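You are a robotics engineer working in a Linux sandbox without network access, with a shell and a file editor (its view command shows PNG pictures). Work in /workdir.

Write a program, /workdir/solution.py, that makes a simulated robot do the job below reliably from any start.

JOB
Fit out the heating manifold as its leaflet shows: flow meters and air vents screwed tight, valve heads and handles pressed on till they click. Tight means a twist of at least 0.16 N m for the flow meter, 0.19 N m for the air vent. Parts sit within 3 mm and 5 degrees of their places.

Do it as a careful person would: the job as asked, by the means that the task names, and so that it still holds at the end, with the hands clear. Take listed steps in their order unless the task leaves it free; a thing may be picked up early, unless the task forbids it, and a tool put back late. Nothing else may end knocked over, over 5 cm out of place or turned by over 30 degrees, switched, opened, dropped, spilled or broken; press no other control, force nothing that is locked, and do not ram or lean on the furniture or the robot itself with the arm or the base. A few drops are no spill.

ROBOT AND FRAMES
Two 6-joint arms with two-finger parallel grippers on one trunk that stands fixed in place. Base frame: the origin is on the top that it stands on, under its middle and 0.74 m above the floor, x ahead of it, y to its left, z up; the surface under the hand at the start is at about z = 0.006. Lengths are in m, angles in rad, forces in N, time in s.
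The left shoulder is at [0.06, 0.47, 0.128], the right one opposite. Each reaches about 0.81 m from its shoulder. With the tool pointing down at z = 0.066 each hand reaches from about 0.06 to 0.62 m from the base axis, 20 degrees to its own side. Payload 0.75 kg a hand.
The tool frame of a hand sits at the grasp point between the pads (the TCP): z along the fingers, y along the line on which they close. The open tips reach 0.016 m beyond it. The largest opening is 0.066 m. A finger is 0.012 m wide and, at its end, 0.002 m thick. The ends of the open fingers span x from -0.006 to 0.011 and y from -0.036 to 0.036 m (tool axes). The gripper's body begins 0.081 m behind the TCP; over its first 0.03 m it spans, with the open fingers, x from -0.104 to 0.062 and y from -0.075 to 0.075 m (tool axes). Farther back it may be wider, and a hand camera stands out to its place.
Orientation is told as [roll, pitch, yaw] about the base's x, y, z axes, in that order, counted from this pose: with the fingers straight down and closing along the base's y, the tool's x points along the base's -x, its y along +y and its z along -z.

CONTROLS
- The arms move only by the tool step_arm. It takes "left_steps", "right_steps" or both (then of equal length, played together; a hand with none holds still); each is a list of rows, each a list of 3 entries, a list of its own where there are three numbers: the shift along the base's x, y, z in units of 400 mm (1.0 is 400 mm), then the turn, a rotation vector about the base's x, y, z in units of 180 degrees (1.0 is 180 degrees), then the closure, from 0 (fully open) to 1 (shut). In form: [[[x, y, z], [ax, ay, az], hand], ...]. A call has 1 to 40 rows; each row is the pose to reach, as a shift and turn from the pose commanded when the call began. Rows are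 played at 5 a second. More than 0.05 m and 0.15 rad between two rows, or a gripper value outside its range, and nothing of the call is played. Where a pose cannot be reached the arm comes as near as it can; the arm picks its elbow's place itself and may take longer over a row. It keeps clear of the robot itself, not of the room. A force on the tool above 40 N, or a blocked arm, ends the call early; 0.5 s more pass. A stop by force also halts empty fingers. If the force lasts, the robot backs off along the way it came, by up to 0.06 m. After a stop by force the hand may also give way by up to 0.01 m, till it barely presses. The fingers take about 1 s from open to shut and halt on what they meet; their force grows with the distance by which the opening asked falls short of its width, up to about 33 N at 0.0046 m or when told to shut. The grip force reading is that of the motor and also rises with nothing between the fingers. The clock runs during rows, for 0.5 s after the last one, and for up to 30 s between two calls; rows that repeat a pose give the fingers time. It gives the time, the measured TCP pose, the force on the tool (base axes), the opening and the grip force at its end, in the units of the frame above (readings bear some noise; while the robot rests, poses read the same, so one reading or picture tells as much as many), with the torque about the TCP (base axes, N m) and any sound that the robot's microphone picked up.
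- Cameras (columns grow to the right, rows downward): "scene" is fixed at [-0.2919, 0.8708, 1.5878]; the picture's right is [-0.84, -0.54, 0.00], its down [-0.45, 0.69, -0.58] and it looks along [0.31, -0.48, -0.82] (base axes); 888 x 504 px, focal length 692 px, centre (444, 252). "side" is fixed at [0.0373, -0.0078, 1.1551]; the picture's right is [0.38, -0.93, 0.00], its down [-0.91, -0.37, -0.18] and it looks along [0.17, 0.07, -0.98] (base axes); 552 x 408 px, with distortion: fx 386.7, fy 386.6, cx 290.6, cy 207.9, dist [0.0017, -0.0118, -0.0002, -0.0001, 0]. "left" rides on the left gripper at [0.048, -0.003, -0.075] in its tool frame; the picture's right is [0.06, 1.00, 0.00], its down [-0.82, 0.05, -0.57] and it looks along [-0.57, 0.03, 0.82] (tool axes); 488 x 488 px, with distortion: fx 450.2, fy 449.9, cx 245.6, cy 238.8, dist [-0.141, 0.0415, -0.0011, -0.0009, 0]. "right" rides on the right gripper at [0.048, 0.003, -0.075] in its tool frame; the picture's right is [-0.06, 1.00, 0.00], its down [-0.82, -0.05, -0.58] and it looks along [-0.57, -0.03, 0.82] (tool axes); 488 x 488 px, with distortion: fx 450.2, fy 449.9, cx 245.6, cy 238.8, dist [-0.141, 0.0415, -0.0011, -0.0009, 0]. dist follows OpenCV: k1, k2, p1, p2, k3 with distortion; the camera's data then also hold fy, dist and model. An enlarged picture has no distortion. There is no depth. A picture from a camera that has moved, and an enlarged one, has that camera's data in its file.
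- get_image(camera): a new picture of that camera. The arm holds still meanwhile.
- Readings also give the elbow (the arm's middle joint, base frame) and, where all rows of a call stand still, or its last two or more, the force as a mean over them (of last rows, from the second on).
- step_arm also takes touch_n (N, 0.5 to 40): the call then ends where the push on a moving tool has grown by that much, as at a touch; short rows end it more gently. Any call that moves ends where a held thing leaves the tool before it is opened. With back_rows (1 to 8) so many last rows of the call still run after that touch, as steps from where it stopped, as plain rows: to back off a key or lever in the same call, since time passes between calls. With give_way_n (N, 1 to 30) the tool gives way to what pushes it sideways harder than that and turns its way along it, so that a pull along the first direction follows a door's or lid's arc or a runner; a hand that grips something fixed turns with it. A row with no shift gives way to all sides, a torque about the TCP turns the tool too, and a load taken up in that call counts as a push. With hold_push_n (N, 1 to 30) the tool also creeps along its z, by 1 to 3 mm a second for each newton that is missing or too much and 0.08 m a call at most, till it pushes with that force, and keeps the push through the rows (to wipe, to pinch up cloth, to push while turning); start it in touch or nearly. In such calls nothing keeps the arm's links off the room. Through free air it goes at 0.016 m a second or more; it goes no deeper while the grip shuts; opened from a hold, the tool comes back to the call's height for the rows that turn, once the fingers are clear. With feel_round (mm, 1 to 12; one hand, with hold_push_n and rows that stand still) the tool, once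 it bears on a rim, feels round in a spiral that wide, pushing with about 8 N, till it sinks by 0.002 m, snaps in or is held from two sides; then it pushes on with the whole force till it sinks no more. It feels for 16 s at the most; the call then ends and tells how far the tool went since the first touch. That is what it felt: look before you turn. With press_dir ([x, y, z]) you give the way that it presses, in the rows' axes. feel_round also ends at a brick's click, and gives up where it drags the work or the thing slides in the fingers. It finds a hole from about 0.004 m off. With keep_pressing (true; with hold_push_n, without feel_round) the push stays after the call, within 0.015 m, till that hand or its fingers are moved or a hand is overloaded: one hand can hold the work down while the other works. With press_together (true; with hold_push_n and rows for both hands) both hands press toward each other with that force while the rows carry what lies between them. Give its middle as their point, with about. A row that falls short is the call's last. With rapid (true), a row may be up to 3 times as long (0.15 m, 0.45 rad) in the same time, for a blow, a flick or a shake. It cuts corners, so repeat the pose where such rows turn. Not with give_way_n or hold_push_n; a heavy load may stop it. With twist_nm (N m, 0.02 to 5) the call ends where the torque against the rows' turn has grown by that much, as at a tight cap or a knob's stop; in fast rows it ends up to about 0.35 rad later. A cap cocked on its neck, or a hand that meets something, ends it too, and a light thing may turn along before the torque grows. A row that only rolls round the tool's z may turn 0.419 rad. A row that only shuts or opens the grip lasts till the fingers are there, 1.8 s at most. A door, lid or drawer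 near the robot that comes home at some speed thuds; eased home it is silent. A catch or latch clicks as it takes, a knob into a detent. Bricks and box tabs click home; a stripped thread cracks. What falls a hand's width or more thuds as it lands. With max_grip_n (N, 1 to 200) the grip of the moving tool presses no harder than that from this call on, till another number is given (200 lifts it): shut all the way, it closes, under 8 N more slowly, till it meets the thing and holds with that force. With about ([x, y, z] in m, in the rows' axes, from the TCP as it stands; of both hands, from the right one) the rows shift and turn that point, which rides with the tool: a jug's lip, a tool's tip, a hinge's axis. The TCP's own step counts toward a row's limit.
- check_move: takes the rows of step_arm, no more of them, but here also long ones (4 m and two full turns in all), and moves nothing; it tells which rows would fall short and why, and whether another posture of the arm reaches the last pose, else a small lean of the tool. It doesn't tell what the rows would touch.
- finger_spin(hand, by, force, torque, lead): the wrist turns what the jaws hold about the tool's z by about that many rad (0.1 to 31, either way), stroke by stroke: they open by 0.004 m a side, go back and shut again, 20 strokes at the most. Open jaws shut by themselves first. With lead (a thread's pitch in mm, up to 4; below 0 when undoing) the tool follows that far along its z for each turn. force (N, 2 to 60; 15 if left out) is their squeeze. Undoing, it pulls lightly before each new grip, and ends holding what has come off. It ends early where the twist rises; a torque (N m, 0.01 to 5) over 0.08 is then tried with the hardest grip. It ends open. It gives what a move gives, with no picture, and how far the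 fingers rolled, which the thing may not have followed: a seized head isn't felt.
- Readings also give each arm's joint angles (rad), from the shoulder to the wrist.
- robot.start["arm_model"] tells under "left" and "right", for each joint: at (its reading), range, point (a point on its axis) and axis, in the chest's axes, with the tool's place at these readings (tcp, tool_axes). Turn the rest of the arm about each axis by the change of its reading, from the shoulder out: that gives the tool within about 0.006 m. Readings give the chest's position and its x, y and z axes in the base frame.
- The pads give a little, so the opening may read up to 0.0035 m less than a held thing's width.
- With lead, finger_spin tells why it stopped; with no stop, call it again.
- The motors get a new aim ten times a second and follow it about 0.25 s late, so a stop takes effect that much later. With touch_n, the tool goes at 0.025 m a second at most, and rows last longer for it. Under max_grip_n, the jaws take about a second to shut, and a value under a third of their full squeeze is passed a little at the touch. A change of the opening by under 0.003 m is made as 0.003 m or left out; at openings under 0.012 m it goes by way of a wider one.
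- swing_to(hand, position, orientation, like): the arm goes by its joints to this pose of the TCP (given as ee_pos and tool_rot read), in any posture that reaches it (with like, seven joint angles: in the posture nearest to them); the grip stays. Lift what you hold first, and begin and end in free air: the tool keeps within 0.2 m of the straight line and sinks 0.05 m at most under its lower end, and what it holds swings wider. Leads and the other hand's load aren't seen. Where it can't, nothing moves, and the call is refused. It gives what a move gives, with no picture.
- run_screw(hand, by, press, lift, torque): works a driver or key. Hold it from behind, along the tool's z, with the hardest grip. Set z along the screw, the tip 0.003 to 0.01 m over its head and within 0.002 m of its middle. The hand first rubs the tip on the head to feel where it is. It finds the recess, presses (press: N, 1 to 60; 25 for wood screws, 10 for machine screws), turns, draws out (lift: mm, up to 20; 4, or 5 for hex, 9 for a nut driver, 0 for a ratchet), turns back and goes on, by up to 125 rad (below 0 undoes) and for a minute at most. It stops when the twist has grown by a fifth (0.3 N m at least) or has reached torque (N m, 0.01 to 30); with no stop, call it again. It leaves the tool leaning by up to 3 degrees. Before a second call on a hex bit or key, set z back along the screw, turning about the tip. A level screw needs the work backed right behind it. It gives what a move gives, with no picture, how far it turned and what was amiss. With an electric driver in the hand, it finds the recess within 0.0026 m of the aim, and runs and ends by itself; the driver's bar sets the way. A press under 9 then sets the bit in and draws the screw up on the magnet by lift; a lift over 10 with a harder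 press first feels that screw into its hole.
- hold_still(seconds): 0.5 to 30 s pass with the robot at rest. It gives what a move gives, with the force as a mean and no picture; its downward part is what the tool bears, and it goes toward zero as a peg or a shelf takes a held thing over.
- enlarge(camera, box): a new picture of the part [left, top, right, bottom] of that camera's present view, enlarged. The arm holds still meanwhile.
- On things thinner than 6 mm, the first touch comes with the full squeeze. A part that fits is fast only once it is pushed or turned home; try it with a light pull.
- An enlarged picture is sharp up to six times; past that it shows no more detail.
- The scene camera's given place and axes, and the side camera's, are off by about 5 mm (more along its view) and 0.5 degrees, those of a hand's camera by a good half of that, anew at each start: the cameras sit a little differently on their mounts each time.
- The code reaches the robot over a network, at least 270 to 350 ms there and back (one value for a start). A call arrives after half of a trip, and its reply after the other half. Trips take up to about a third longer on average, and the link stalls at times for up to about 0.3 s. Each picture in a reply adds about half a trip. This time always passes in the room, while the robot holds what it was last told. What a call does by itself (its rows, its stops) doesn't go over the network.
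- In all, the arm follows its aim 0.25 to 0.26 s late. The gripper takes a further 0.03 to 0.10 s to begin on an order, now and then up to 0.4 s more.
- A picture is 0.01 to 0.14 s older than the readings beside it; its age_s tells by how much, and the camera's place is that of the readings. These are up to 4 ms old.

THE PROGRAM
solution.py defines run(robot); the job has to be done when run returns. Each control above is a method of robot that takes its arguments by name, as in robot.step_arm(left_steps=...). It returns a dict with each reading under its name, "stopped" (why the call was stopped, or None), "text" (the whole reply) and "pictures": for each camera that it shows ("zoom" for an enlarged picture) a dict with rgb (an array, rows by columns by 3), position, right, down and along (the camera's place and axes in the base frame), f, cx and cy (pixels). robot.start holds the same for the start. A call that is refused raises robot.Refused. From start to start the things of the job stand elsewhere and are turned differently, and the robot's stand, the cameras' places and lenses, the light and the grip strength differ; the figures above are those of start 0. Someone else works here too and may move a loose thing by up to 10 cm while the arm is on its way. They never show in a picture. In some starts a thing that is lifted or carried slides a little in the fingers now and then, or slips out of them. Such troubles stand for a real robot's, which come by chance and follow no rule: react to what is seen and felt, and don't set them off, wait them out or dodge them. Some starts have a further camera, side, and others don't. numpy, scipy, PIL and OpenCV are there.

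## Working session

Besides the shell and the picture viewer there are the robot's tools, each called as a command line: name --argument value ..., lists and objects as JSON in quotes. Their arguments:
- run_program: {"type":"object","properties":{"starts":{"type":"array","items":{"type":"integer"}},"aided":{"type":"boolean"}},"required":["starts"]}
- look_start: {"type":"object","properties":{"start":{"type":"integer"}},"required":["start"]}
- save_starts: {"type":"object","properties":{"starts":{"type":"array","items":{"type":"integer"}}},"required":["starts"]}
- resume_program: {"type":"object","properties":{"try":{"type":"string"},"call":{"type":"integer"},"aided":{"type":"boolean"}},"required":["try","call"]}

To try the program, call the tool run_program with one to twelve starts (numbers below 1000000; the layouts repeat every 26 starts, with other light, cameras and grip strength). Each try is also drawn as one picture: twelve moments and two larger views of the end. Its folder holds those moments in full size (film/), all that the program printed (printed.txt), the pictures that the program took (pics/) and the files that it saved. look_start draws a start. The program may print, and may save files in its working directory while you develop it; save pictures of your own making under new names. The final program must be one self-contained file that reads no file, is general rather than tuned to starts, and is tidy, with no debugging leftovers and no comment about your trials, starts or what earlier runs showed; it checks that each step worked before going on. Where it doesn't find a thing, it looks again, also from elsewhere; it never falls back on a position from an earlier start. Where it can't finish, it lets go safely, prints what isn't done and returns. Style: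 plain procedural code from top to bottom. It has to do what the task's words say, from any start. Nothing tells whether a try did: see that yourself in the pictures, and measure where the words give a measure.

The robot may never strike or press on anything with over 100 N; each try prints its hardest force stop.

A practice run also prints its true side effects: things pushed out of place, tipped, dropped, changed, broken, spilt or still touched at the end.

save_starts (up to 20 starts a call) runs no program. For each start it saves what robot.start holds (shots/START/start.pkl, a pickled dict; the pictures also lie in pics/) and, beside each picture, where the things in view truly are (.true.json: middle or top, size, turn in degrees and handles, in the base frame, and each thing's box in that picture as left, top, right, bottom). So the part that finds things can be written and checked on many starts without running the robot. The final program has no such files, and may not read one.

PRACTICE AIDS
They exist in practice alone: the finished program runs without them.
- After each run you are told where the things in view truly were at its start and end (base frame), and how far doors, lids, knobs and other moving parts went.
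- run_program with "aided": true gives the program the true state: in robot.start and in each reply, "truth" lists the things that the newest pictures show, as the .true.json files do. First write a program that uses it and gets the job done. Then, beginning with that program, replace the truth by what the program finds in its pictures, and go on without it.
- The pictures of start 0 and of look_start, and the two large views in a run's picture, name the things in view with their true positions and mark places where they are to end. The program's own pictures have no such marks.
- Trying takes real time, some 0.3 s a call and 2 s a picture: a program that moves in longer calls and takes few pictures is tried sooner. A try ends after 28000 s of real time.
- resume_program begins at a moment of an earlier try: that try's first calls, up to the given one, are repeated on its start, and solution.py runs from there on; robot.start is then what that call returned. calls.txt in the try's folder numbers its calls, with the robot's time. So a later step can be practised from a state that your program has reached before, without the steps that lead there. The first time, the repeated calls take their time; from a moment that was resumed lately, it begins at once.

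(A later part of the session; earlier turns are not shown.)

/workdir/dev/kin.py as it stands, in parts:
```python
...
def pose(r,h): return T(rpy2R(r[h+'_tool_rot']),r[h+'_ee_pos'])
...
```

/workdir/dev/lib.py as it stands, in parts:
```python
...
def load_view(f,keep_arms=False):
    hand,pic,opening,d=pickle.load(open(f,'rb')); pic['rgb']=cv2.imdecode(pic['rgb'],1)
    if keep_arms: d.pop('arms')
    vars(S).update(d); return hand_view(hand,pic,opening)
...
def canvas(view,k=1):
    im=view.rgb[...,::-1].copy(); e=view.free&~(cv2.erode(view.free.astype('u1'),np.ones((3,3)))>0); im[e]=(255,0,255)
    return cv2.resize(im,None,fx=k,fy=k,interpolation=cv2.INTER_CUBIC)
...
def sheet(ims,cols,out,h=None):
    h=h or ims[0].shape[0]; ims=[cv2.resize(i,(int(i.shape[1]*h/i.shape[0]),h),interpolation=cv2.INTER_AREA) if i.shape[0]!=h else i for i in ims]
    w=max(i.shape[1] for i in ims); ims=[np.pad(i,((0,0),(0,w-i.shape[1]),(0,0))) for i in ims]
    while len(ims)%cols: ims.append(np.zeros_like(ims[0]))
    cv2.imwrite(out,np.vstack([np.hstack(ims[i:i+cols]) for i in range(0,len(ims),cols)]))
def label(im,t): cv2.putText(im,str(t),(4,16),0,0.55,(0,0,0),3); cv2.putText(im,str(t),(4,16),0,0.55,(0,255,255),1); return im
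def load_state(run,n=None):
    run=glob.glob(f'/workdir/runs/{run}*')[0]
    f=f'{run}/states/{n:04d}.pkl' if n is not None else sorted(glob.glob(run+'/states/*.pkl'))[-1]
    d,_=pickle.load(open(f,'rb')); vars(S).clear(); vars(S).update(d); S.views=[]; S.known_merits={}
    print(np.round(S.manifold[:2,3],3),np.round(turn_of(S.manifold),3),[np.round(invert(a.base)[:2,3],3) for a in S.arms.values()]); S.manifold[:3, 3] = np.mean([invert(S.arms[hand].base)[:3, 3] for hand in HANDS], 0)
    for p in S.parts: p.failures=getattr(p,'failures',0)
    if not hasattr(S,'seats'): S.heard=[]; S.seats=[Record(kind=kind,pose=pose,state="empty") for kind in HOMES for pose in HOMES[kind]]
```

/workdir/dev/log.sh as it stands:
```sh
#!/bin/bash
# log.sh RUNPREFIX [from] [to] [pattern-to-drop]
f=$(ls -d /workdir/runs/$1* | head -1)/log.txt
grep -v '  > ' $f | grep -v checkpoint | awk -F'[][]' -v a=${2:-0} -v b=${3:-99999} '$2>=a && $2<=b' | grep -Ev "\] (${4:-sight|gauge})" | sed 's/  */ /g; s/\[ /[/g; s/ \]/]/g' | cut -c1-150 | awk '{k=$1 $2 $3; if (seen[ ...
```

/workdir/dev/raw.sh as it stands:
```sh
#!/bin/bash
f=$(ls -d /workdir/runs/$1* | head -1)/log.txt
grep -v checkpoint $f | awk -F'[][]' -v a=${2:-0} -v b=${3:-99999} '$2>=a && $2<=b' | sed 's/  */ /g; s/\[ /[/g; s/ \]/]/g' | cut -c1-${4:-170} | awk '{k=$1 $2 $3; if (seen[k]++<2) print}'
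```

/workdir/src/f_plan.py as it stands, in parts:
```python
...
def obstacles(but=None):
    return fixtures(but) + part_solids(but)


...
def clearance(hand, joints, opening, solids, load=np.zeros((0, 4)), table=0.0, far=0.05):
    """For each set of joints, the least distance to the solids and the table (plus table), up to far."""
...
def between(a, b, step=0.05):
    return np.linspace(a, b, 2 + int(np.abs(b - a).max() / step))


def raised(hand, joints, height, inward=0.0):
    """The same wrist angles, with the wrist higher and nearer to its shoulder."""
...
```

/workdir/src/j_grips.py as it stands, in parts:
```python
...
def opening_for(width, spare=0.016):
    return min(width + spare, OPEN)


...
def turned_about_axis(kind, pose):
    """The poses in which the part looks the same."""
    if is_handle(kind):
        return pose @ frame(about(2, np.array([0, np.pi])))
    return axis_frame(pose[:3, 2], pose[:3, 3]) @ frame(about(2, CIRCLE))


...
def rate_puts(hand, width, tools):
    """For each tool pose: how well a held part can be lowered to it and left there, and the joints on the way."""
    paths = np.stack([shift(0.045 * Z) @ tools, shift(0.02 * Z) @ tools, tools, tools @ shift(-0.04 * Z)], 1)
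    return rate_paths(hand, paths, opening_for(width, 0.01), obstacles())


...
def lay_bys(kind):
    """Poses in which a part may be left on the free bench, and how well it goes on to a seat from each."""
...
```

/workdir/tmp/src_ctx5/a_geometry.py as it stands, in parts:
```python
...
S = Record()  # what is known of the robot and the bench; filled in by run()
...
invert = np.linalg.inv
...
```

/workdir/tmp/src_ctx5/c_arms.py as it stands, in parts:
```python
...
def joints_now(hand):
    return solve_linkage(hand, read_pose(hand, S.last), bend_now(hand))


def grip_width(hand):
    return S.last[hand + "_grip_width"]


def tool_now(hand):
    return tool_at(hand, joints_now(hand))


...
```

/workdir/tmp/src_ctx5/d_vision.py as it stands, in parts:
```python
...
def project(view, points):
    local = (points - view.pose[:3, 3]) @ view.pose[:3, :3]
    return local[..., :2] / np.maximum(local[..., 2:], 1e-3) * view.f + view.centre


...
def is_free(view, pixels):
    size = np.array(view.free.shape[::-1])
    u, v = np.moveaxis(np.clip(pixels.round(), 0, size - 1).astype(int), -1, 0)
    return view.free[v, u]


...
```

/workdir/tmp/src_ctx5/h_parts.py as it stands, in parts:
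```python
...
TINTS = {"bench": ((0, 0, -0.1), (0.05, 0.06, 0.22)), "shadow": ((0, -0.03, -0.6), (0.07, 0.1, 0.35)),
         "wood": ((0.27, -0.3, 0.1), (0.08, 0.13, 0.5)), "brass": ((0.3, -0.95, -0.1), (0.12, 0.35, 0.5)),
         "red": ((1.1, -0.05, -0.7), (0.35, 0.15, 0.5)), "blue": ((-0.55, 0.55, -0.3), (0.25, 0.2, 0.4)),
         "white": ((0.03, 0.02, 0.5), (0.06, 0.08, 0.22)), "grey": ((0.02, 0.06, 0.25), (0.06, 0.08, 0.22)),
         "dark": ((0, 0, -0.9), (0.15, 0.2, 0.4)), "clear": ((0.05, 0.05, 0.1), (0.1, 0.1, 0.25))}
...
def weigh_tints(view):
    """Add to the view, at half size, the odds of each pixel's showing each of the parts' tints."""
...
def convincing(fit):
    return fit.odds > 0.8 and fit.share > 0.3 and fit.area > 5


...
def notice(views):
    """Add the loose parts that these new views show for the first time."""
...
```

View /workdir/tmp/a.png

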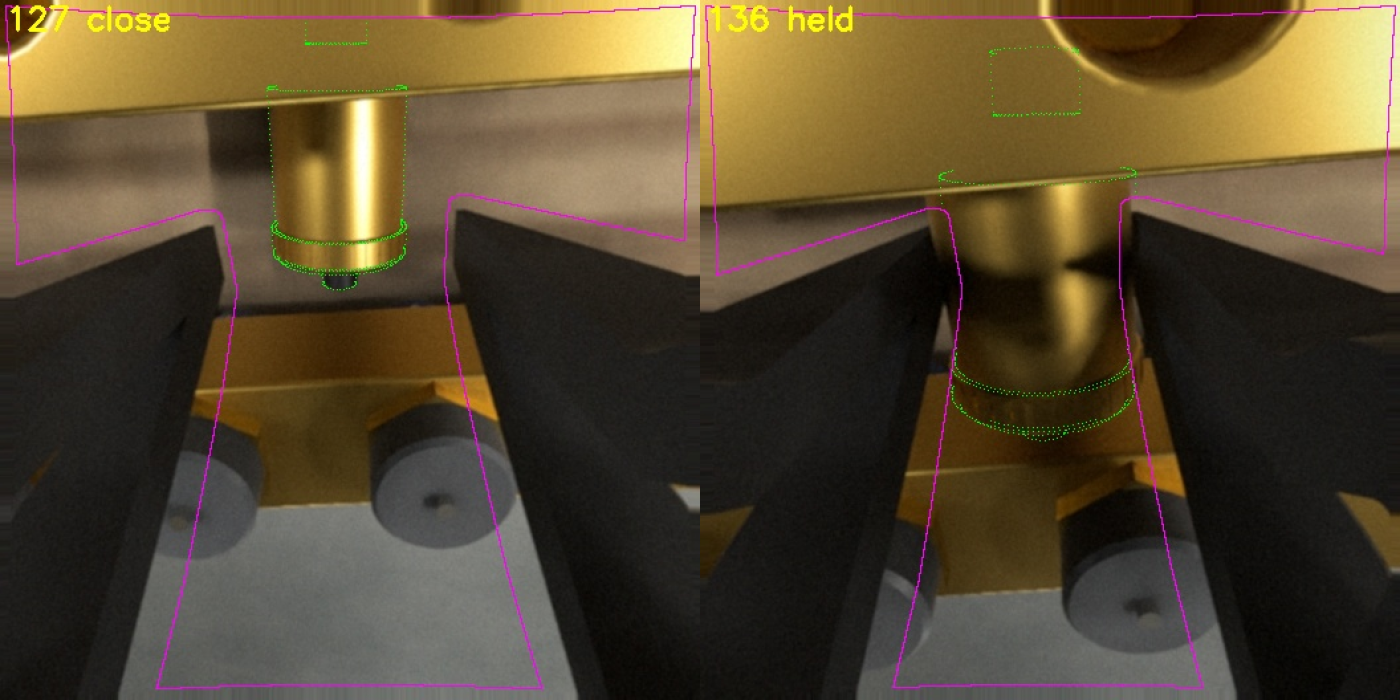

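```bash
cd /workdir && cat > tmp/d1.py <<'E'
exec(open('/workdir/dev/lib.py').read())
load_state('035_start31',123)
hand='right'; part=S.arms[hand].held
print(part.grip, part.width)
places=lay_bys(part.kind); poses,onward=places
twins = turned_about_axis(part.kind, part.grip)
tools = poses @ invert(twins[twins[:, 2, 1].argmax()])
print(len(poses), tools[0], opening_for(part.width,0.01))
m,p=rate_puts(hand,part.width,tools); print((m>0).sum(), m.max())
load_state('035_start31',1047)
start=joints_now(hand); goal=np.array([0.9288,0.5609,0.9302,-0.001,1.4588,-1.3603])
solids=obstacles(); opening=grip_width(hand)
ends = clearance(hand, np.array([start, goal]), opening, solids); print(ends, tool_now(hand))
for height, inward in product((0, 0.05, 0.1, 0.16, 0.24), (0, 0.1, 0.2)):
    stops = [start, raised(hand, start, height, inward), raised(hand, goal, height, inward), goal]
    path = np.vstack([between(a, b) for a, b in zip(stops, stops[1:])])
    g=clearance(hand, path, opening, solids); print(height,inward,np.round(g[:10]*1000,1), round(g.min()*1000,1))
E
python3 tmp/d1.py
```

```text
[ 0.343 -0.004] [ 0.002 -0.007  0.001] [array([ 0.342, -0.005]), array([ 0.343, -0.004])]
[[ 0.9488  0.1545 -0.2755  0.0134]
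 [ 0.2758  0.02    0.961  -0.0101]
 [ 0.154  -0.9878 -0.0236  0.0185]
 [ 0.      0.      0.      1.    ]] 0.057048121726909
60 [[-0.9613 -0.2756 -0.     -0.1749]
 [-0.2755  0.961  -0.0236  0.3339]
 [ 0.0065 -0.0227 -0.9997  0.0312]
 [ 0.      0.      0.      1.    ]] 0.066
0 -1.0
[ 0.343 -0.004] [ 0.002 -0.007  0.001] [array([ 0.342, -0.005]), array([ 0.343, -0.004])]
[0.0111 0.0111] [[-0.0268  0.9996 -0.0041  0.045 ]
 [ 0.3641  0.0136  0.9312 -0.0698]
 [ 0.931   0.0235 -0.3644  0.148 ]
 [ 0.      0.      0.      1.    ]]
0 0 [11.1 11.1 11.1  8.8  6.5  4.   1.3 -1.3 -1.6 -1.3] -6.6
0 0.1 [11.1  0.4 -4.7  3.6 14.8 25.9 26.4 30.6 37.5 37.5] -4.7
0 0.2 [11.1  0.6 -4.7  3.8 17.4 31.  38.1 42.  47.5 50. ] -4.7
0.05 0 [11.1 10.1 39.3 39.3 39.3 39.1 38.5 37.3 36.1 35. ] 8.3
0.05 0.1 [11.1  2.1 -4.4  3.5 16.3 29.9 43.5 50.  50.  50. ] -4.4
0.05 0.2 [11.1  1.7 -3.3  3.3 16.7 30.6 44.5 50.  50.  50. ] -3.3
0.1 0 [11.1  9.1 38.4 50.  50.  50.  50.  50.  50.  50. ] 9.1
0.1 0.1 [11.1  6.6  7.3 21.2 35.1 48.8 50.  50.  50.  50. ] 6.6
0.1 0.2 [11.1  4.2  2.6 13.9 25.5 38.3 50.  50.  50.  50. ] 2.6
0.16 0 [11.1  6.  31.8 50.  50.  50.  50.  50.  50.  50. ] 6.0
0.16 0.1 [11.1  9.4 21.3 41.1 50.  50.  50.  50.  50.  50. ] 9.4
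0.16 0.2 [11.1  7.1 11.3 27.1 42.9 50.  50.  50.  50.  50. ] 7.1
0.24 0 [11.1  3.  23.4 43.7 50.  50.  50.  50.  50.  50. ] 3.0
0.24 0.1 [11.1 10.3 34.9 50.  50.  50.  50.  50.  50.  50. ] 10.3
0.24 0.2 [11.1  9.8 23.5 43.9 50.  50.  50.  50.  50.  50. ] 9.8
```

```bash
cd /workdir && cat > tmp/d2.py <<'E'
exec(open('/workdir/dev/lib.py').read())
fs=sorted(glob.glob('/workdir/runs/035_start31/views/*.pkl'))
load_state('035_start31',702)
import copy
arms=S.arms; cells=S.cells; leaf=S.leaflet
p=np.array([-0.183,0.1,0.02]); ims=[]
for f in fs:
    if int(f[-8:-4])>705: break
    v=load_view(f,True); S.cells=cells; S.leaflet=leaf
    u=project(v,p)
    if is_free(v,u) and ((p-v.pose[:3,3])@v.pose[:3,2]>0.05) and (20<u).all() and (u<500).all():
        weigh_tints(v)
        im=canvas(v); a,b=u.astype(int); 
        o=np.clip((v.odds[list(TINTS).index('white')].astype(np.float32)+2)*50,0,255).astype('u1'); o=cv2.cvtColor(cv2.resize(o,im.shape[1::-1]),cv2.COLOR_GRAY2BGR)
        cv2.circle(im,(a,b),50,(0,255,0)); ims.append(label(np.hstack([im,o]),f[-8:-4]))
print(len(ims)); sheet(ims[:6]+ims[-3:],3,'tmp/a.png',260)
E
python3 tmp/d2.py
```

```text
[ 0.343 -0.004] [ 0.002 -0.007  0.001] [array([ 0.342, -0.005]), array([ 0.343, -0.004])]
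46
```

View /workdir/tmp/a.png

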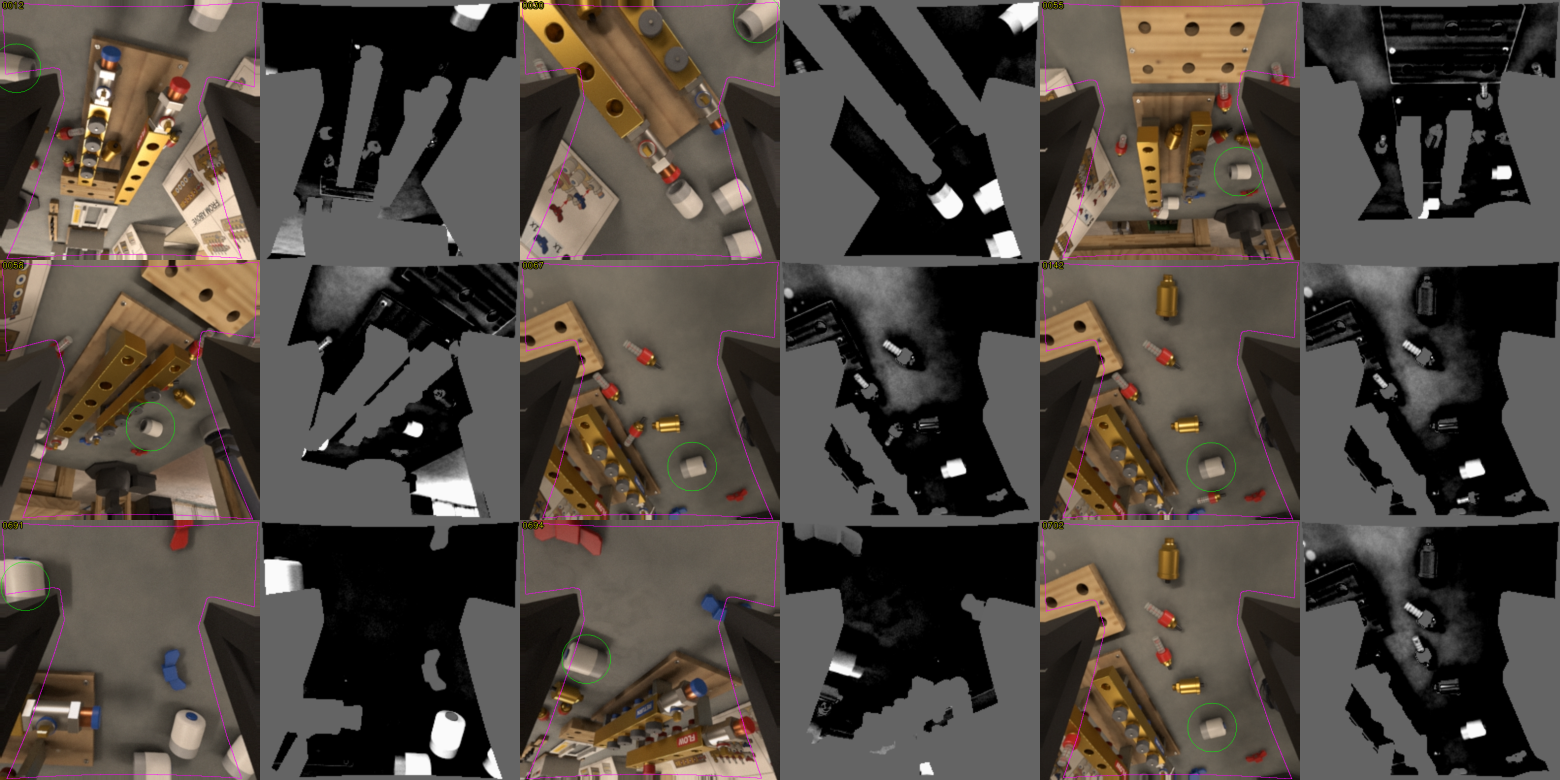

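```bash
cd /workdir && cat > tmp/d3.py <<'E'
exec(open('/workdir/dev/lib.py').read())
import re
_identify=identify
def identify(point,tint,views):
    f=_identify(point,tint,views)
    if f: print('   ',f.kind,np.round(f.pose[:3,3]*1000),'odds %.2f share %.2f area %.0f n %d'%(f.odds,f.share,f.area,f.count), 'OK' if convincing(f) else '--')
    return f
def note(*a): pass
for run in sys.argv[1:]:
    d=glob.glob(f'/workdir/runs/{run}*')[0]
    log=open(d+'/log.txt').read()
    n0=int(re.search(r'\[(\d+)\] leaflet',log)[1]); n1=int(re.search(r'\[(\d+)\] checkpoint surveyed',log)[1])
    load_state(run,n1); st=dict(vars(S)); views=[]
    for f in sorted(glob.glob(d+'/views/*.pkl')):
        if int(f[-8:-4])<=n1: views.append((int(f[-8:-4]),load_view(f,True)))
    vars(S).update(st); S.parts=[]; S.views=[v for n,v in views if n<=n0]
    print(run,len(views))
    for v in S.views: weigh_tints(v)
    notice(S.views)
    for n,v in views:
        if n>n0: S.views.append(v); notice([v])
E
(python3 tmp/d3.py 035_start31 035_start33 > tmp/o1 & python3 tmp/d3.py 035_start28 035_start36 > tmp/o2; wait); grep -hv "OK" tmp/o1 tmp/o2 | cut -c1-100; grep -h OK tmp/o1 tmp/o2 | awk '{print $1,$2,$(NF-7),$(NF-5),$(NF-3)}' | sort | awk '{printf "%s; ",$0}'
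```

```text
[ 0.343 -0.004] [ 0.002 -0.007  0.001] [array([ 0.342, -0.005]), array([ 0.343, -0.004])]
035_start31 21
    valve head [ 26. 384.  27.] odds 1.74 share 0.22 area 59 n 697 --
    blue handle [-86. 277.   7.] odds 2.30 share 0.60 area 3 n 107 --
[0.348 0.002] [-0.01   0.002 -0.004] [array([0.364, 0.001]), array([0.332, 0.004])]
035_start33 39
    valve head [-102.  245.   21.] odds 0.69 share 0.72 area 32 n 440 --
    valve head [  -4. -360.   20.] odds 0.82 share 0.20 area 87 n 1200 --
    valve head [  -2. -364.   21.] odds 0.85 share 0.20 area 79 n 1103 --
    flow meter [ -75. -338.   13.] odds 0.19 share 0.73 area 50 n 760 --
    air vent [ -83. -329.   22.] odds -0.73 share 0.25 area 47 n 445 --
    air vent [  31. -213.   33.] odds -1.79 share 0.08 area 50 n 1205 --
    flow meter [ -74. -338.   13.] odds 0.52 share 0.65 area 49 n 825 --
    valve head [ -13. -377.   28.] odds 0.84 share 0.08 area 72 n 955 --
    valve head [-111.  246.   20.] odds 0.34 share 0.26 area 12 n 207 --
    valve head [ -14. -355.   27.] odds 0.36 share 0.10 area 83 n 1082 --
[0.351 0.092] [-0.011 -0.001 -0.008] [array([0.351, 0.092]), array([0.351, 0.091])]
035_start28 22
    valve head [ -14. -384.   18.] odds 0.91 share 0.21 area 51 n 746 --
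    flow meter [ -70. -356.   12.] odds 0.80 share 0.73 area 26 n 446 --
    valve head [  -4. -374.   27.] odds 0.88 share 0.14 area 54 n 840 --
    valve head [   2. -369.   19.] odds 0.54 share 0.14 area 71 n 919 --
    valve head [  -7. -369.   19.] odds 0.63 share 0.13 area 69 n 899 --
    valve head [   4. -367.   20.] odds 0.71 share 0.17 area 57 n 652 --
[0.344 0.198] [-0.     0.003  0.003] [array([0.351, 0.2  ]), array([0.336, 0.196])]
035_start36 26
    valve head [-190.  137.   21.] odds 0.11 share 0.81 area 62 n 1098 --
    valve head [ 357. -348.   20.] odds 1.51 share 0.25 area 38 n 495 --
    valve head [  -2. -372.   26.] odds 0.55 share 0.18 area 23 n 551 --
    valve head [  26. -377.   28.] odds 0.66 share 0.17 area 34 n 576 --
    valve head [-190.  137.   20.] odds 0.38 share 0.77 area 68 n 1034 --
    valve head [ -14. -393.   27.] odds 0.47 share 0.14 area 18 n 304 --
    valve head [ -18. -374.   20.] odds 0.24 share 0.13 area 33 n 412 --
    valve head [ -14. -397.   27.] odds 0.96 share 0.12 area 31 n 443 --
    valve head [ -14. -393.   28.] odds 0.96 share 0.12 area 35 n 484 --
    valve head [-190.  137.   20.] odds 0.22 share 0.75 area 67 n 1102 --
    valve head [  -8. -377.   21.] odds 0.61 share 0.15 area 67 n 886 --
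air vent 1.38 0.66 74; air vent 1.87 0.66 73; air vent 2.04 0.61 67; air vent 2.18 0.63 57; air vent 2.29 0.56 67; air vent 2.38 0.67 69; air vent 2.64 0.48 63; air vent 2.64 0.62 64; blue handle 2.32 0.72 34; blue handle 2.60 0.68 37; blue handle 2.62 0.76 13; blue handle 2.64 0.62 12; flow meter 1.19 0.70 41; flow meter 1.20 0.69 50; flow meter 1.25 0.63 27; flow meter 1.28 0.64 44; flow meter 1.40 0.72 39; flow meter 1.44 0.68 57; flow meter 1.45 0.73 48; flow meter 1.47 0.77 54; flow meter 1.53 0.66 52; flow meter 1.53 0.71 54; flow meter 1.54 0.79 43; flow meter 1.56 0.78 47; flow meter 1.60 0.68 55; flow meter 1.73 0.69 37; flow meter 1.81 0.75 39; flow meter 1.90 0.66 42; red handle 1.65 0.50 11; red handle 2.28 0.63 12; red handle 2.53 0.62 17; red handle 2.58 0.75 23; red handle 2.59 0.84 30; red handle 2.61 0.83 30; valve head 0.88 0.76 74; valve head 1.20 0.41 75; valve head 1.40 0.80 96; valve head 1.45 0.79 87; valve head 1.47 0.70 95; valve head 1.50 0.86 43; valve head 1.58 0.72 85; valve head 1.59 0.84 25; valve head 1.60 0.80 40; valve head 1.73 0.77 91; valve head 1.78 0.77 90; valve head 1.82 0.80 42; valve head 1.91 0.76 44; valve head 2.03 0.76 67; valve head 2.08 0.68 90; valve head 2.11 0.78 76; valve head 2.45 0.78 65; valve head 2.47 0.74 44; 
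```

```bash
cd /workdir && grep -E "found|afresh|close" runs/035_start31/log.txt | sed 's/  */ /g' | cut -c1-100; for s in 28 36; do echo; dev/log.sh 035_start$s 0 9999 'sight|gauge|twist|in hand|close|at grasp|above|touch|felt|rests|to seat|on seat|found|later|pressed|top|laid|screw|lay by' | cut -c1-110; done
```

```text
[64] found air vent [ -3. -69. 29.] [0.26 0.97 0.01] 2.66 0.51 71
[64] found valve head [ -1. 306. 21.] [-1. 0.08 0.02] 2.4 0.78 59
[64] found valve head [ 64. 263. 21.] [-0.01 1. 0. ] 2.05 0.79 67
[64] found valve head [ 36. 395. 21.] [-0.93 0.38 -0.01] 2.41 0.72 37
[64] found air vent [-169. -38. 17.] [-0.97 0.22 0. ] 2.32 0.56 65
[64] found valve head [-201. 101. 20.] [-1. -0. 0.] 1.5 0.44 66
[64] found flow meter [-99. -45. 14.] [0.81 0.59 0.08] 1.89 0.58 37
[64] found flow meter [118. -14. 12.] [-0.27 -0.96 -0.02] 1.74 0.69 37
[64] found flow meter [ -93. -158. 13.] [ 0.23 -0.97 -0.02] 1.48 0.73 56
[64] found flow meter [-181. -198. 14.] [ 0.52 -0.86 -0.02] 1.25 0.63 27
[64] found red handle [-260. 263. 8.] [ 0.26 -0.96 0.02] 2.56 0.63 17
[67] found blue handle [-86. 280. 7.] [-0.35 0.94 0.01] 2.64 0.62 12
[71] close 0.46 393 2.63 18.6 [-0.3 0. -0.3] [ 2.3 -0.6 0.7]
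[92] close 0.63 254 1.79 12.6 [ 0.5 -0.7 0.1] [ 0.1 -0.1 -0.9]
[113] close 0.68 310 1.78 13.9 [-0.4 -0.6 0.8] [-0.6 0.2 -0. ]
[127] found air vent [ 99. -125. 22.] [-0.03 -0.94 -0.35] 0.94 0.47 5
[279] close 0.59 288 1.48 14.6 [-0.3 0.2 -0.4] [-0. -0. -1.1]
[609] close 0.66 244 1.52 12.6 [-0.7 0.7 0.2] [0. 0.4 0. ]
[702] found valve head [-181. 101. 22.] [ 1. 0.03 -0.03] 0.99 0.48 45
[848] close 0.66 235 1.97 11.5 [0.6 0.5 0.5] [-0.4 -0.2 0.7]
[858] found flow meter [-177. -168. 12.] [ 0.58 -0.81 -0.01] 1.6 0.71 14
[1021] close 0.62 241 1.82 12.2 [-0.9 1.6 -0.2] [ 0.2 -0. 1.3]

[67] leaflet [0.176 0.01] 0.0
[70] pinch air vent [3. -28. 27.] left 1.79 [4. -26. 36.] [0. 1. 0. 0.12 0. -0.99] 0.048 0.056
[75] pinch flow meter [119. -142. 12.] right 2.82 [105. -155. 20.] [0. -1. 0. 0. 0. -1.] 0.047 0.056
[97] pinch air vent [22. 30. 29.] left 1.79 [14. 30. 41.] [0. -1. 0. 0.3 0. -0.96] 0.056 0.066
[118] choose flow meter [-184. -279. 13.] [0.86 -0.5 0.] right 0.0266 [1.178 1. 0.003 0.008] pick 1.86 seat 1.
[189] SEAT flow meter loose
[207] SEAT flow meter fast
[207] choose flow meter [-69. -356. 13.] [0.67 -0.75 -0.01] right 0.0266 [0.916 1. 0.004 0.008] pick 1.63 seat
[281] SEAT flow meter fast
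[281] choose flow meter [-142. 35. 13.] [1. 0.09 0.01] left 0.0266 [1.178 0. 0.001 0.008] pick 1.47 seat 1.64 
[374] choose flow meter [-221. -31. 13.] [0.87 0.5 0.] left 0.0266 [1.178 1. 0.003 0.008] pick 1.86 seat 1.77 
[441] SEAT flow meter fast
[441] choose flow meter [-108. -117. 13.] [0.5 -0.87 -0.01] right 0.0266 [1.571 0. 0.002 0.01] pick 0.99 seat 
[463] choose flow meter [-184. -280. 13.] [0.51 0.86 0.] left 0.0266 [0.785 1. 0.005 0.008] pick 1.85 seat 1.6
[478] choose flow meter [-185. -280. 13.] [0.51 0.86 -0.01] left 0.0266 [0.785 1. 0.005 0.008] pick 1.85 seat 
[545] SEAT flow meter fast
[545] choose air vent [-149. -32. 16.] [0. 1. 0.] left 0.032 [0.654 1. 0.003 0.002] pick 1.54 seat 1.99 total 
[616] SEAT air vent fast
[616] choose air vent [-170. -160. 17.] [-0.55 -0.84 0.02] right 0.032 [1.309 1. 0.003 0.008] pick 1.73 seat 1
[639] choose air vent [-184. -180. 16.] [0.87 -0.5 0.] right 0.032 [0.916 1. 0.003 0.004] pick 1.91 seat 1.96 
[711] SEAT air vent fast
[711] choose valve head [-155. 181. 21.] [-0.23 -0.97 0.] left 0.04 [1.047 1. 0.002 0.002] pick 1.9 seat 1.89 
[755] SEAT valve head fast
[755] choose valve head [12. 279. 22.] [-0.98 -0.21 0.01] left 0.04 [0.916 0. 0.001 0.002] pick 1.49 seat 1.72
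[837] SEAT valve head fast
[837] choose valve head [-83. 402. 19.] [0.69 0.73 0.02] left 0.04 [0.916 1. 0.005 0.012] pick 1.54 seat 1.6 t
[845] choose valve head [-85. 389. 20.] [-0.68 -0.73 0.01] left 0.04 [0.916 1. 0.005 0.01] pick 1.16 seat 1.48
[890] SEAT valve head fast
[890] choose valve head [235. 372. 22.] [0.57 -0.82 -0.01] left 0.04 [1.309 1. 0.002 0.002] pick 1.91 seat -9 
[911] choose valve head [-185. -80. 20.] [1. 0. 0.] right 0.04 [1.178 1. 0.002 0.002] pick 1.95 seat 1.33 tota
[960] SEAT valve head fast
[960] choose red handle [-235. 66. 8.] [0.55 -0.84 0.] left 0.056 [0.785 0. -0.002 0.011] pick 1.72 seat -9 to
[980] choose red handle [-45. 371. 13.] [0. 0. 1.] left 0.016 [0.654 1. -0.001 0.01] pick 1.85 seat 1.68 total
[1029] SEAT red handle fast
[1029] choose blue handle [-123. 288. 7.] [0.33 0.94 0.02] left 0.056 [0.785 0. -0.002 0.013] pick 1.45 seat -
[1029] no route left [0.6268 0.194 1.4766 -0.022 1.5182 0.6109] [-0.3742 -0.0263 2.4662 0.5642 1.3417 0.5159]
[1029] pinch blue handle [-123. 288. 7.] left 3.06 [-112. 283. 20.] [0. 1. 0. -0.52 0. -0.85] 0.021 0.028
[1050] choose blue handle [-46. 270. 8.] [0.5 0.87 0.] left 0.056 [0.785 1. 0.006 0.013] pick 1.78 seat -9 tot
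[1054] choose blue handle [-49. 269. 8.] [0.26 0.97 0.01] left 0.056 [0.785 1. 0.006 0.013] pick 1.7 seat -9 t
[1073] choose blue handle [-220. 72. 13.] [-0. 0. 1.] left 0.016 [0.131 1. 0.001 0.01] pick 1.83 seat 1.73 tot
[1113] SEAT blue handle fast

[64] leaflet [0.182 0.004] 0.0
[83] pinch air vent [-7. -119. 29.] left 2.07 [4. -113. 41.] [0. 1. 0. 0.12 0. -0.99] 0.054 0.06
[103] choose flow meter [-89. -116. 16.] [0.91 -0.34 0.21] left 0.0266 [1.44 1. 0.002 0.01] pick 1.18 seat 1.2
[123] choose flow meter [168. -369. 13.] [-0.98 0.19 0.02] right 0.0266 [1.178 1. 0.003 0.008] pick 1.87 seat 
[138] lost []
[142] choose flow meter [-149. -80. 13.] [-0.01 1. 0.] left 0.0266 [1.178 1. 0.003 0.008] pick 1.75 seat 1.78 
[212] SEAT flow meter fast
[212] choose flow meter [140. -179. 13.] [-1. 0.04 0.] right 0.0266 [1.178 1. 0.004 0.012] pick 1.67 seat 1.46
[227] choose flow meter [140. -180. 14.] [-1. 0.04 -0.01] right 0.0266 [1.178 1. 0.004 0.012] pick 1.67 seat 1
[240] choose flow meter [-211. -278. 13.] [-0.21 -0.98 -0.01] right 0.0266 [1.178 1. 0.004 0.012] pick 1.14 se
[312] SEAT flow meter fast
[312] choose flow meter [139. -180. 14.] [-1. 0.04 -0.01] left 0.0266 [1.178 1. 0.003 0.008] pick 1.35 seat 1.
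[389] SEAT flow meter fast
[389] pinch flow meter [-130. -268. 13.] right 2.85 [-142. -279. 24.] [0. -1. 0. 0. 0. -1.] 0.048 0.06
[413] choose flow meter [-150. -128. 13.] [-0.5 0.87 0.] left 0.0266 [1.309 1. 0.003 0.008] pick 1.84 seat 1.5
[419] choose flow meter [-141. -122. 13.] [-0.48 0.88 0.01] left 0.0266 [1.178 1. 0.003 0.008] pick 1.76 seat 
[507] SEAT flow meter fast
[507] choose air vent [-45. 371. 16.] [1. 0. 0.] left 0.032 [0.785 0. 0.001 0.002] pick 1.97 seat 1.97 total 3
[573] SEAT air vent fast
[573] choose air vent [125. -81. 16.] [-0.44 0.9 0.02] left 0.032 [1.571 0. 0.002 0.008] pick 1.65 seat -9 tot
[584] choose air vent [126. -80. 16.] [-0.44 0.9 0.02] left 0.032 [1.571 0. 0.002 0.008] pick 1.6 seat -9 tota
[606] choose air vent [-150. -129. 16.] [0.5 -0.87 0.] right 0.032 [1.178 0. 0.001 0.004] pick 1.93 seat 1.81 
[676] SEAT air vent fast
[676] choose valve head [109. 53. 20.] [0.71 -0.7 0.02] left 0.04 [1.047 1. 0.002 0.002] pick 1.51 seat 1.91 t
[727] SEAT valve head fast
[727] choose valve head [-164. 18. 21.] [-0.99 0.13 -0.01] left 0.04 [1.44 0. 0.002 0.002] pick 1.87 seat -9 t
[749] choose valve head [-220. -30. 20.] [1. 0.01 0.] left 0.04 [0.916 1. 0.003 0.002] pick 1.95 seat 1.96 tot
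[794] SEAT valve head fast
[794] choose valve head [-190. 137. 21.] [-0.46 0.89 0.] left 0.04 [1.963 1. 0.002 0.002] pick 1.76 seat -9 to
[814] choose valve head [-45. 370. 20.] [0.5 -0.87 0.] left 0.04 [0.654 1. 0.003 0.002] pick 1.95 seat 1.99 to
[859] SEAT valve head loose
[873] SEAT valve head fast
[873] choose valve head [-90. 216. 21.] [-0.73 -0.68 0.] left 0.04 [0.654 0. -0.001 0.007] pick 0.59 seat 1.98
[917] SEAT valve head fast
[917] choose red handle [187. 415. 8.] [0.91 -0.41 0.03] left 0.056 [1.44 0. 0.001 0.012] pick 1.81 seat -9 to
[938] choose red handle [-47. 369. 8.] [1. -0. 0.] left 0.056 [0.785 0. -0.002 0.011] pick 1.83 seat -9 total 
[958] choose red handle [-44. 370. 13.] [-0. 0. 1.] left 0.016 [0.131 1. 0.001 0.01] pick 1.85 seat 1.73 total
[1005] SEAT red handle loose
[1020] SEAT red handle fast
[1020] choose blue handle [50. 238. 8.] [-0.98 -0.19 0.] left 0.056 [2.356 1. -0.002 0.011] pick 1.82 seat -9 
[1040] choose blue handle [-78. 321. 8.] [0.5 -0.86 0.] left 0.056 [0.785 1. 0.006 0.013] pick 1.78 seat -9 to
[1040] no route left [-1.0216 0.0018 2.5387 0.7917 1.1736 0.5526] [0.3509 0.185 2.1633 -0.4256 1.4809 2.652]
[1040] pinch blue handle [-78. 321. 8.] left 3.17 [-70. 325. 20.] [0. 1. 0. -0.3 0. -0.96] 0.022 0.032
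[1041] no route left [-1.0276 0.0008 2.5338 0.7928 1.1814 0.5452] [-0.1857 -0.0347 2.1962 -0.0181 1.2938 -0.17
[1041] pinch blue handle [-78. 321. 8.] left 3.15 [-67. 331. 28.] [-0.5 0.87 0. -0.26 -0.15 -0.96] 0.017 0.028
[1061] choose blue handle [-45. 371. 8.] [0.5 -0.87 0.] left 0.056 [0.785 1. 0.006 0.013] pick 1.78 seat -9 to
[1082] choose blue handle [-220. -31. 13.] [-0. 0. 1.] left 0.016 [0.131 1. 0.001 0.01] pick 1.84 seat 1.73 to
[1132] SEAT blue handle fast
```

```bash
cd /workdir && dev/log.sh 035_start28 140 207 'sight|gauge|in hand' | cut -c1-100; echo; dev/log.sh 035_start28 281 374 'sight|gauge' | cut -c1-120; echo; dev/log.sh 035_start28 463 478 | cut -c1-120
```

```text
[144] above [0.9 -0.5 7.4]
[146] touch [0.2 -1.1 3.8]
[150] felt [-0.2 0.4 -1.9]
[152] rests [-0.6 1. -2.]
[159] on seat 0.73 291 [0. 0. 4.3] [0.4 -0.2 -0.]
[159] screw left 1.71 [0.93 0.8 0.62 -0.02 1.71 2.67]
[170] twist 0.8 0.087 0.0 False [44.8 -74.5 140.8] 0.0252
[171] twist 3.4 0.092 0.005 False [44.4 -75.2 141.1] 0.025
[172] twist 5.2 0.09 0.003 False [44.3 -74.6 141.] 0.025
[176] twist 7.8 0.09 0.003 False [43.7 -73.8 143.5] 0.0248
[177] twist 10.4 0.041 -0.046 False [45.3 -75. 143.4] 0.0248
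[181] twist 13.0 0.093 0.006 False [45. -75.1 144.6] 0.0248
[183] twist 15.6 -0.057 -0.145 False [43.3 -74.3 147.2] 0.013
[189] SEAT flow meter loose
[193] on seat 0.76 290 [0. -0.1 0.] [0.5 -0.2 -0.]
[193] screw left 1.71 [0.93 0.8 0.62 -0.02 1.71 2.67]
[202] twist 0.8 0.085 0.0 False [44.5 -74.7 140.1] 0.0248
[203] twist 3.4 0.188 0.103 False [44.4 -74.9 140.4] 0.0248
[205] twist 3.7 0.345 0.26 True [44.4 -74.9 140.3] 0.0244
[207] SEAT flow meter fast
[207] choose flow meter [-69. -356. 13.] [0.67 -0.75 -0.01] right 0.0266 [0.916 1. 0.004 0.008] pick

[281] SEAT flow meter fast
[281] choose flow meter [-142. 35. 13.] [1. 0.09 0.01] left 0.0266 [1.178 0. 0.001 0.008] pick 1.47 seat 1.64 total 3.1 
[285] close 0.68 287 1.64 12.8 [0. -0.3 -0.2] [0. -0.3 -0.4]
[288] at grasp [-0.2 -0. -0.6]
[292] in hand 0.62 610 d [-1.2 0.1 2.7] [-0. 0.1 0.1] at [-144.7 35.8 67.1] [57.1 4.4]
[295] in hand 0.66 613 d [0. -0. 0.1] [0.1 0. -0.4] at [42.8 22.6 174.2] [0.2 -1.1]
[295] to seat [0.045 0.025] 1.58 [0.44 0.77 1.12 1.03 1.86 -2.05]
[298] in hand 0.66 617 d [0. 0. -0.1] [0. 0. -0.] at [45.4 24.1 160.2] [-0.6 -0.4]
[301] above [-0.2 -0.3 8.2]
[303] touch [0.1 0. 3.8]
[305] in hand 0.71 557 d [-0.1 -0. 0.2] [0. 0.1 -0.1] at [44.9 24.9 132.9] [-0.4 0.5]
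[307] felt [-2.6 -2.3 0.5]
[309] in hand 0.8 493 d [-0. -0.1 0.4] [0.3 0.2 -0.8] at [42. 22.5 129.4] [0.5 0.6]
[313] in hand 0.68 599 d [0.1 -0.1 -0.] [-0.1 -0.1 0.3] at [45.6 24.4 172.1] [-0.7 -0.3]
[313] to seat [0.045 0.025] 1.56 [0.4 0.55 1.53 1.16 1.52 -2.11]
[316] in hand 0.7 604 d [0. 0. -0.1] [-0. -0. 0.1] at [45. 25.2 159.5] [-0.9 -0.3]
[319] above [-0. -0.1 7.3]
[321] touch [0.5 -0.6 3.6]
[323] in hand 0.68 552 d [0. 0. -0.] [-0. 0.1 0.1] at [45.5 24.4 132.6] [-0.1 0.3]
[325] felt [-1.4 -2.7 0.7]
[327] in hand 0.78 491 d [-0.4 0. 0.9] [-0. 0.1 0.1] at [43.2 21.4 129.8] [0.8 1.8]
[331] in hand 0.66 595 d [0.2 -0.1 -0.2] [-0.2 -0. 0.4] at [47.7 28.8 179.8] [-1.3 0.3]
[331] to seat [0.045 0.025] 1.59 [0.44 0.77 1.13 1.03 1.86 -2.06]
[334] in hand 0.73 596 d [0. 0. -0.] [0. -0. -0.] at [47. 26.4 160.4] [-0.5 -0.2]
[338] above [-0.2 -0.4 8.]
[340] touch [-0.4 -0.5 3.8]
[342] in hand 0.7 553 d [-0.1 0.1 0.1] [-0.1 0. 0.2] at [44.6 24.3 132.9] [0. 0.4]
[344] felt [-2.9 -2.5 0.6]
[346] in hand 0.78 496 d [0.2 -0.1 0.4] [0.2 0.1 -0.4] at [41.9 22.4 129.3] [0.9 0.8]
[350] in hand 0.69 604 d [0.2 0.1 -0.2] [-0.1 -0.1 0.2] at [42.8 23.5 168.4] [0.6 -0.2]
[350] to seat [0.045 0.025] 1.63 [0.44 0.77 1.12 1.04 1.87 -2.06]
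[353] in hand 0.71 603 d [-0. 0.1 0.1] [0. 0.1 -0.1] at [44.5 23.9 160.] [-0.2 -0.3]
[356] above [-0.5 -0.4 6.2]
[358] touch [-0.7 -0.1 3.9]
[360] in hand 0.73 554 d [-0.1 -0.3 0.1] [-0.1 0. 0.2] at [44. 25. 132.8] [-0.4 0.2]
[362] felt [-2.8 -2.5 0.4]
[364] in hand 0.75 488 d [-0.9 -0. 3.1] [0.2 0.4 -0.6] at [39.8 20.4 129.2] [0. 0.1]
[366] lay by [-220. -30. 13.] [0.87 0.5 0.] 5.92
[368] in hand 0.7 572 d [3.4 0.1 -7.8] [-0.3 -2. 0.6] at [-218.4 -28.7 66.2] [49.7 28.4]
[372] laid [-1.4 -0.8 2.]
[374] choose flow meter [-221. -31. 13.] [0.87 0.5 0.] left 0.0266 [1.178 1. 0.003 0.008] pick 1.86 seat 1.77 total 3.64

[463] choose flow meter [-184. -280. 13.] [0.51 0.86 0.] left 0.0266 [0.785 1. 0.005 0.008] pick 1.85 seat 1.68 total 3.
[468] close 0.68 236 1.05 11.0 [-0.9 -0.5 -0.1] [-0.7 0.4 0.2]
[476] at grasp [-7. 0.5 -13.1]
[478] choose flow meter [-185. -280. 13.] [0.51 0.86 -0.01] left 0.0266 [0.785 1. 0.005 0.008] pick 1.85 seat 1.68 total
```

```bash
cd /workdir && dev/raw.sh 035_start28 469 477 200; dev/raw.sh 035_start36 123 141 180 | grep -v hold_still; dev/log.sh 035_start36 212 240 | cut -c1-130; dev/raw.sh 035_start36 218 225 180 
```

```text
[469] > step_arm {'left_steps': 8, 'touch_n': 10} p=[-178.7 -272.1 32.] F=[-2.5, 4.1, -0.1] T=[-0.04, 0.02, -0.01] w=0.0424 ff=0.1 STOPPED stopped in row 8 (left hand): the force on the tool changed b
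[470] > swing_to {'hand': 'left'} p=[-178.8 -272. 32.] F=[-0.3, 0.4, -0.3] T=[0.04, 0.06, -0.03] w=0.0424 ff=0.2 
[471] > step_arm {'left_steps': 1} p=[-178.3 -273. 29.4] F=[3.1, -8.6, -1.0] T=[0.08, 0.0, 0.0] w=0.0424 ff=0.0 
[472] > step_arm {'left_steps': 1} p=[-181.4 -271.6 25.5] F=[4.1, -7.4, -1.9] T=[0.04, -0.03, 0.02] w=0.0424 ff=0.0 
[473] > step_arm {'left_steps': 1} p=[-183. -271.4 28.4] F=[0.2, 2.8, -2.7] T=[-0.07, -0.01, -0.01] w=0.0424 ff=0.1 
[474] > step_arm {'left_steps': 1} p=[-182.4 -273.8 33.3] F=[-0.9, 1.2, -2.0] T=[0.03, -0.02, -0.01] w=0.0424 ff=0.0 
[475] > step_arm {'left_steps': 9, 'touch_n': 8} p=[-182.1 -276.3 36.] F=[-0.5, 3.1, -1.0] T=[-0.04, 0.01, 0.01] w=0.0424 ff=0.1 STOPPED stopped in row 5 (left hand): the force on the tool changed by 
[476] > swing_to {'hand': 'left'} p=[-182.3 -276.4 36.3] F=[0.4, -3.6, -2.3] T=[0.01, -0.02, 0.02] w=0.0424 ff=0.1 
[476] at grasp [-7. 0.5 -13.1]
[477] > step_arm {'left_steps': 1} p=[-182.3 -276.5 36.5] F=[0.7, -2.5, -1.4] T=[0.02, -0.01, 0.07] w=0.0424 ff=0.0 
[123] > step_arm {'left_steps': 8} p=[-147.2 -95.1 53.] F=[0.8, 0.5, -3.0] T=[-0.03, -0.02, -0.03] w=0.0365 ff=0.1 
[123] later valve head [-90. 216. 21.] 1.49
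[123] later valve head [109. 53. 20.] 1.63
[123] later air vent [125. -81. 16.] 1.65
[123] later blue handle [50. 238. 8.] 1.82
[123] later flow meter [-149. -80. 13.] 1.91
[123] choose flow meter [168. -369. 13.] [-0.98 0.19 0.02] right 0.0266 [1.178 1. 0.003 0.008] pick 1.87 seat 1.77 total 3.64 71
[124] > step_arm {'right_steps': 1} p=[-38.4 -739.2 355.] F=[1.0, 0.0, 2.1] T=[0.01, 0.08, -0.01] w=0.043 ff=0.1 
[125] > step_arm {'left_steps': 22} p=[-43.4 355. 358.9] F=[0.5, 1.4, 2.1] T=[-0.03, 0.03, -0.08] w=0.0365 ff=0.1 
[126] > step_arm {'right_steps': 20} p=[148.6 -368.5 72.6] F=[-6.0, -4.6, -0.4] T=[-0.03, -0.03, -0.06] w=0.043 ff=0.0 
[128] > get_image {'camera': 'right'} {'taken': ''} pic 34
[128] close 0.65 241 1.54 11.9 [-0.3 0.8 0.7] [-0.1 -0.8 1.7]
[129] > step_arm {'right_steps': 8, 'touch_n': 10} p=[165. -367.1 36.3] F=[-4.3, -3.7, 1.1] T=[-0.05, 0.07, -0.06] w=0.043 ff=0.0 
[130] > step_arm {'right_steps': 1} p=[166.4 -367.5 34.9] F=[0.7, 1.5, 1.8] T=[-0.02, 0.03, 0.01] w=0.043 ff=0.0 
[131] > step_arm {'right_steps': 1} p=[164.6 -369.2 32.6] F=[-0.4, -1.2, 1.4] T=[0.03, -0.08, 0.01] w=0.043 ff=0.1 
[132] > step_arm {'right_steps': 6, 'touch_n': 8} p=[167.3 -368. 22.6] F=[-3.4, -2.3, 1.9] T=[-0.04, 0.08, 0.02] w=0.043 ff=0.1 
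[132] at grasp [1.9 0.6 -1.1]
[133] > step_arm {'right_steps': 1, 'max_grip_n': 200} p=[168. -368.7 22.2] F=[-3.0, -2.5, 2.4] T=[-0.05, 0.05, 0.02] w=0.0245 ff=29.6 
[134] > step_arm {'right_steps': 12} p=[165.4 -371.1 71.9] F=[-1.4, 0.3, -3.3] T=[0.05, -0.09, 0.01] w=0.0245 ff=30.1 
[136] > get_image {'camera': 'right'} {'taken': ''} pic 35
[136] in hand 0.55 404 d [-0.1 0.4 0.6] [-0.1 -0.3 -0.2] at [165.7 -370.8 63.8] [-56.6 9.1]
[137] > step_arm {'right_steps': 20} p=[148.1 -263.1 123.9] F=[-2.7, -2.2, -1.1] T=[0.0, -0.06, -0.01] w=0.0 ff=14.7 STOPPED stopped in row 7 (right hand): the held thing left the 
[138] > swing_to {'hand': 'right'} p=[147.2 -263.8 123.4] F=[-3.0, -3.1, -2.2] T=[0.03, -0.07, -0.02] w=0.0 ff=14.7 
[138] lost []
[139] > step_arm {'right_steps': 11} p=[155.3 -279.3 190.7] F=[-8.0, -3.7, -2.1] T=[-0.07, -0.01, 0.08] w=0.0 ff=14.3 
[140] > step_arm {'right_steps': 1} p=[156.8 -278.6 190.9] F=[1.3, 1.5, 0.6] T=[-0.08, 0.02, 0.06] w=0.066 ff=0.0 
[212] SEAT flow meter fast
[212] choose flow meter [140. -179. 13.] [-1. 0.04 0.] right 0.0266 [1.178 1. 0.004 0.012] pick 1.67 seat 1.46 total 3.13 29
[217] close 0.72 236 1.98 10.1 [-0.7 -0.7 0.8] [-0. -0.5 -0.4]
[225] at grasp [-1.1 1. -11.5]
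[227] choose flow meter [140. -180. 14.] [-1. 0.04 -0.01] right 0.0266 [1.178 1. 0.004 0.012] pick 1.67 seat 1.46 total 2.83 30
[230] close 0.67 241 1.73 11.2 [-0.3 -0.2 0.4] [-0. -0. -0.1]
[238] at grasp [-0.8 2.7 -13.5]
[240] choose flow meter [-211. -278. 13.] [-0.21 -0.98 -0.01] right 0.0266 [1.178 1. 0.004 0.012] pick 1.14 seat 1.46 total 2.59 3
[218] > step_arm {'right_steps': 8, 'touch_n': 10} p=[123.9 -189.2 72.9] F=[5.5, 6.9, 0.2] T=[0.05, 0.03, 0.0] w=0.043 ff=0.0 STOPPED stopped in row 2 (right hand): the force on th
[219] > swing_to {'hand': 'right'} p=[123.8 -189.3 72.9] F=[0.8, 0.7, 0.9] T=[0.01, 0.05, 0.02] w=0.043 ff=0.1 
[220] > step_arm {'right_steps': 3} p=[142.3 -180.1 34.8] F=[-5.7, -9.1, 0.3] T=[-0.05, 0.04, 0.01] w=0.043 ff=0.1 
[221] > step_arm {'right_steps': 1} p=[139.2 -183.9 29.4] F=[7.3, 9.8, -0.7] T=[0.05, -0.05, -0.01] w=0.043 ff=0.0 
[222] > step_arm {'right_steps': 1} p=[137.3 -184.3 35.4] F=[8.2, 10.4, -1.2] T=[-0.04, 0.04, -0.06] w=0.043 ff=0.0 
[223] > step_arm {'right_steps': 1} p=[136.1 -184. 37.] F=[7.0, 8.9, -1.2] T=[-0.11, 0.01, -0.02] w=0.043 ff=0.1 
[224] > step_arm {'right_steps': 8, 'touch_n': 8} p=[136.5 -182.7 36.8] F=[-5.1, -5.9, -0.3] T=[0.06, -0.05, 0.02] w=0.043 ff=0.0 STOPPED stopped in row 6 (right hand): the force o
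[225] > swing_to {'hand': 'right'} p=[137. -182.6 37.2] F=[5.3, 8.3, -0.5] T=[-0.04, 0.08, 0.05] w=0.043 ff=0.1 
[225] at grasp [-1.1 1. -11.5]
```

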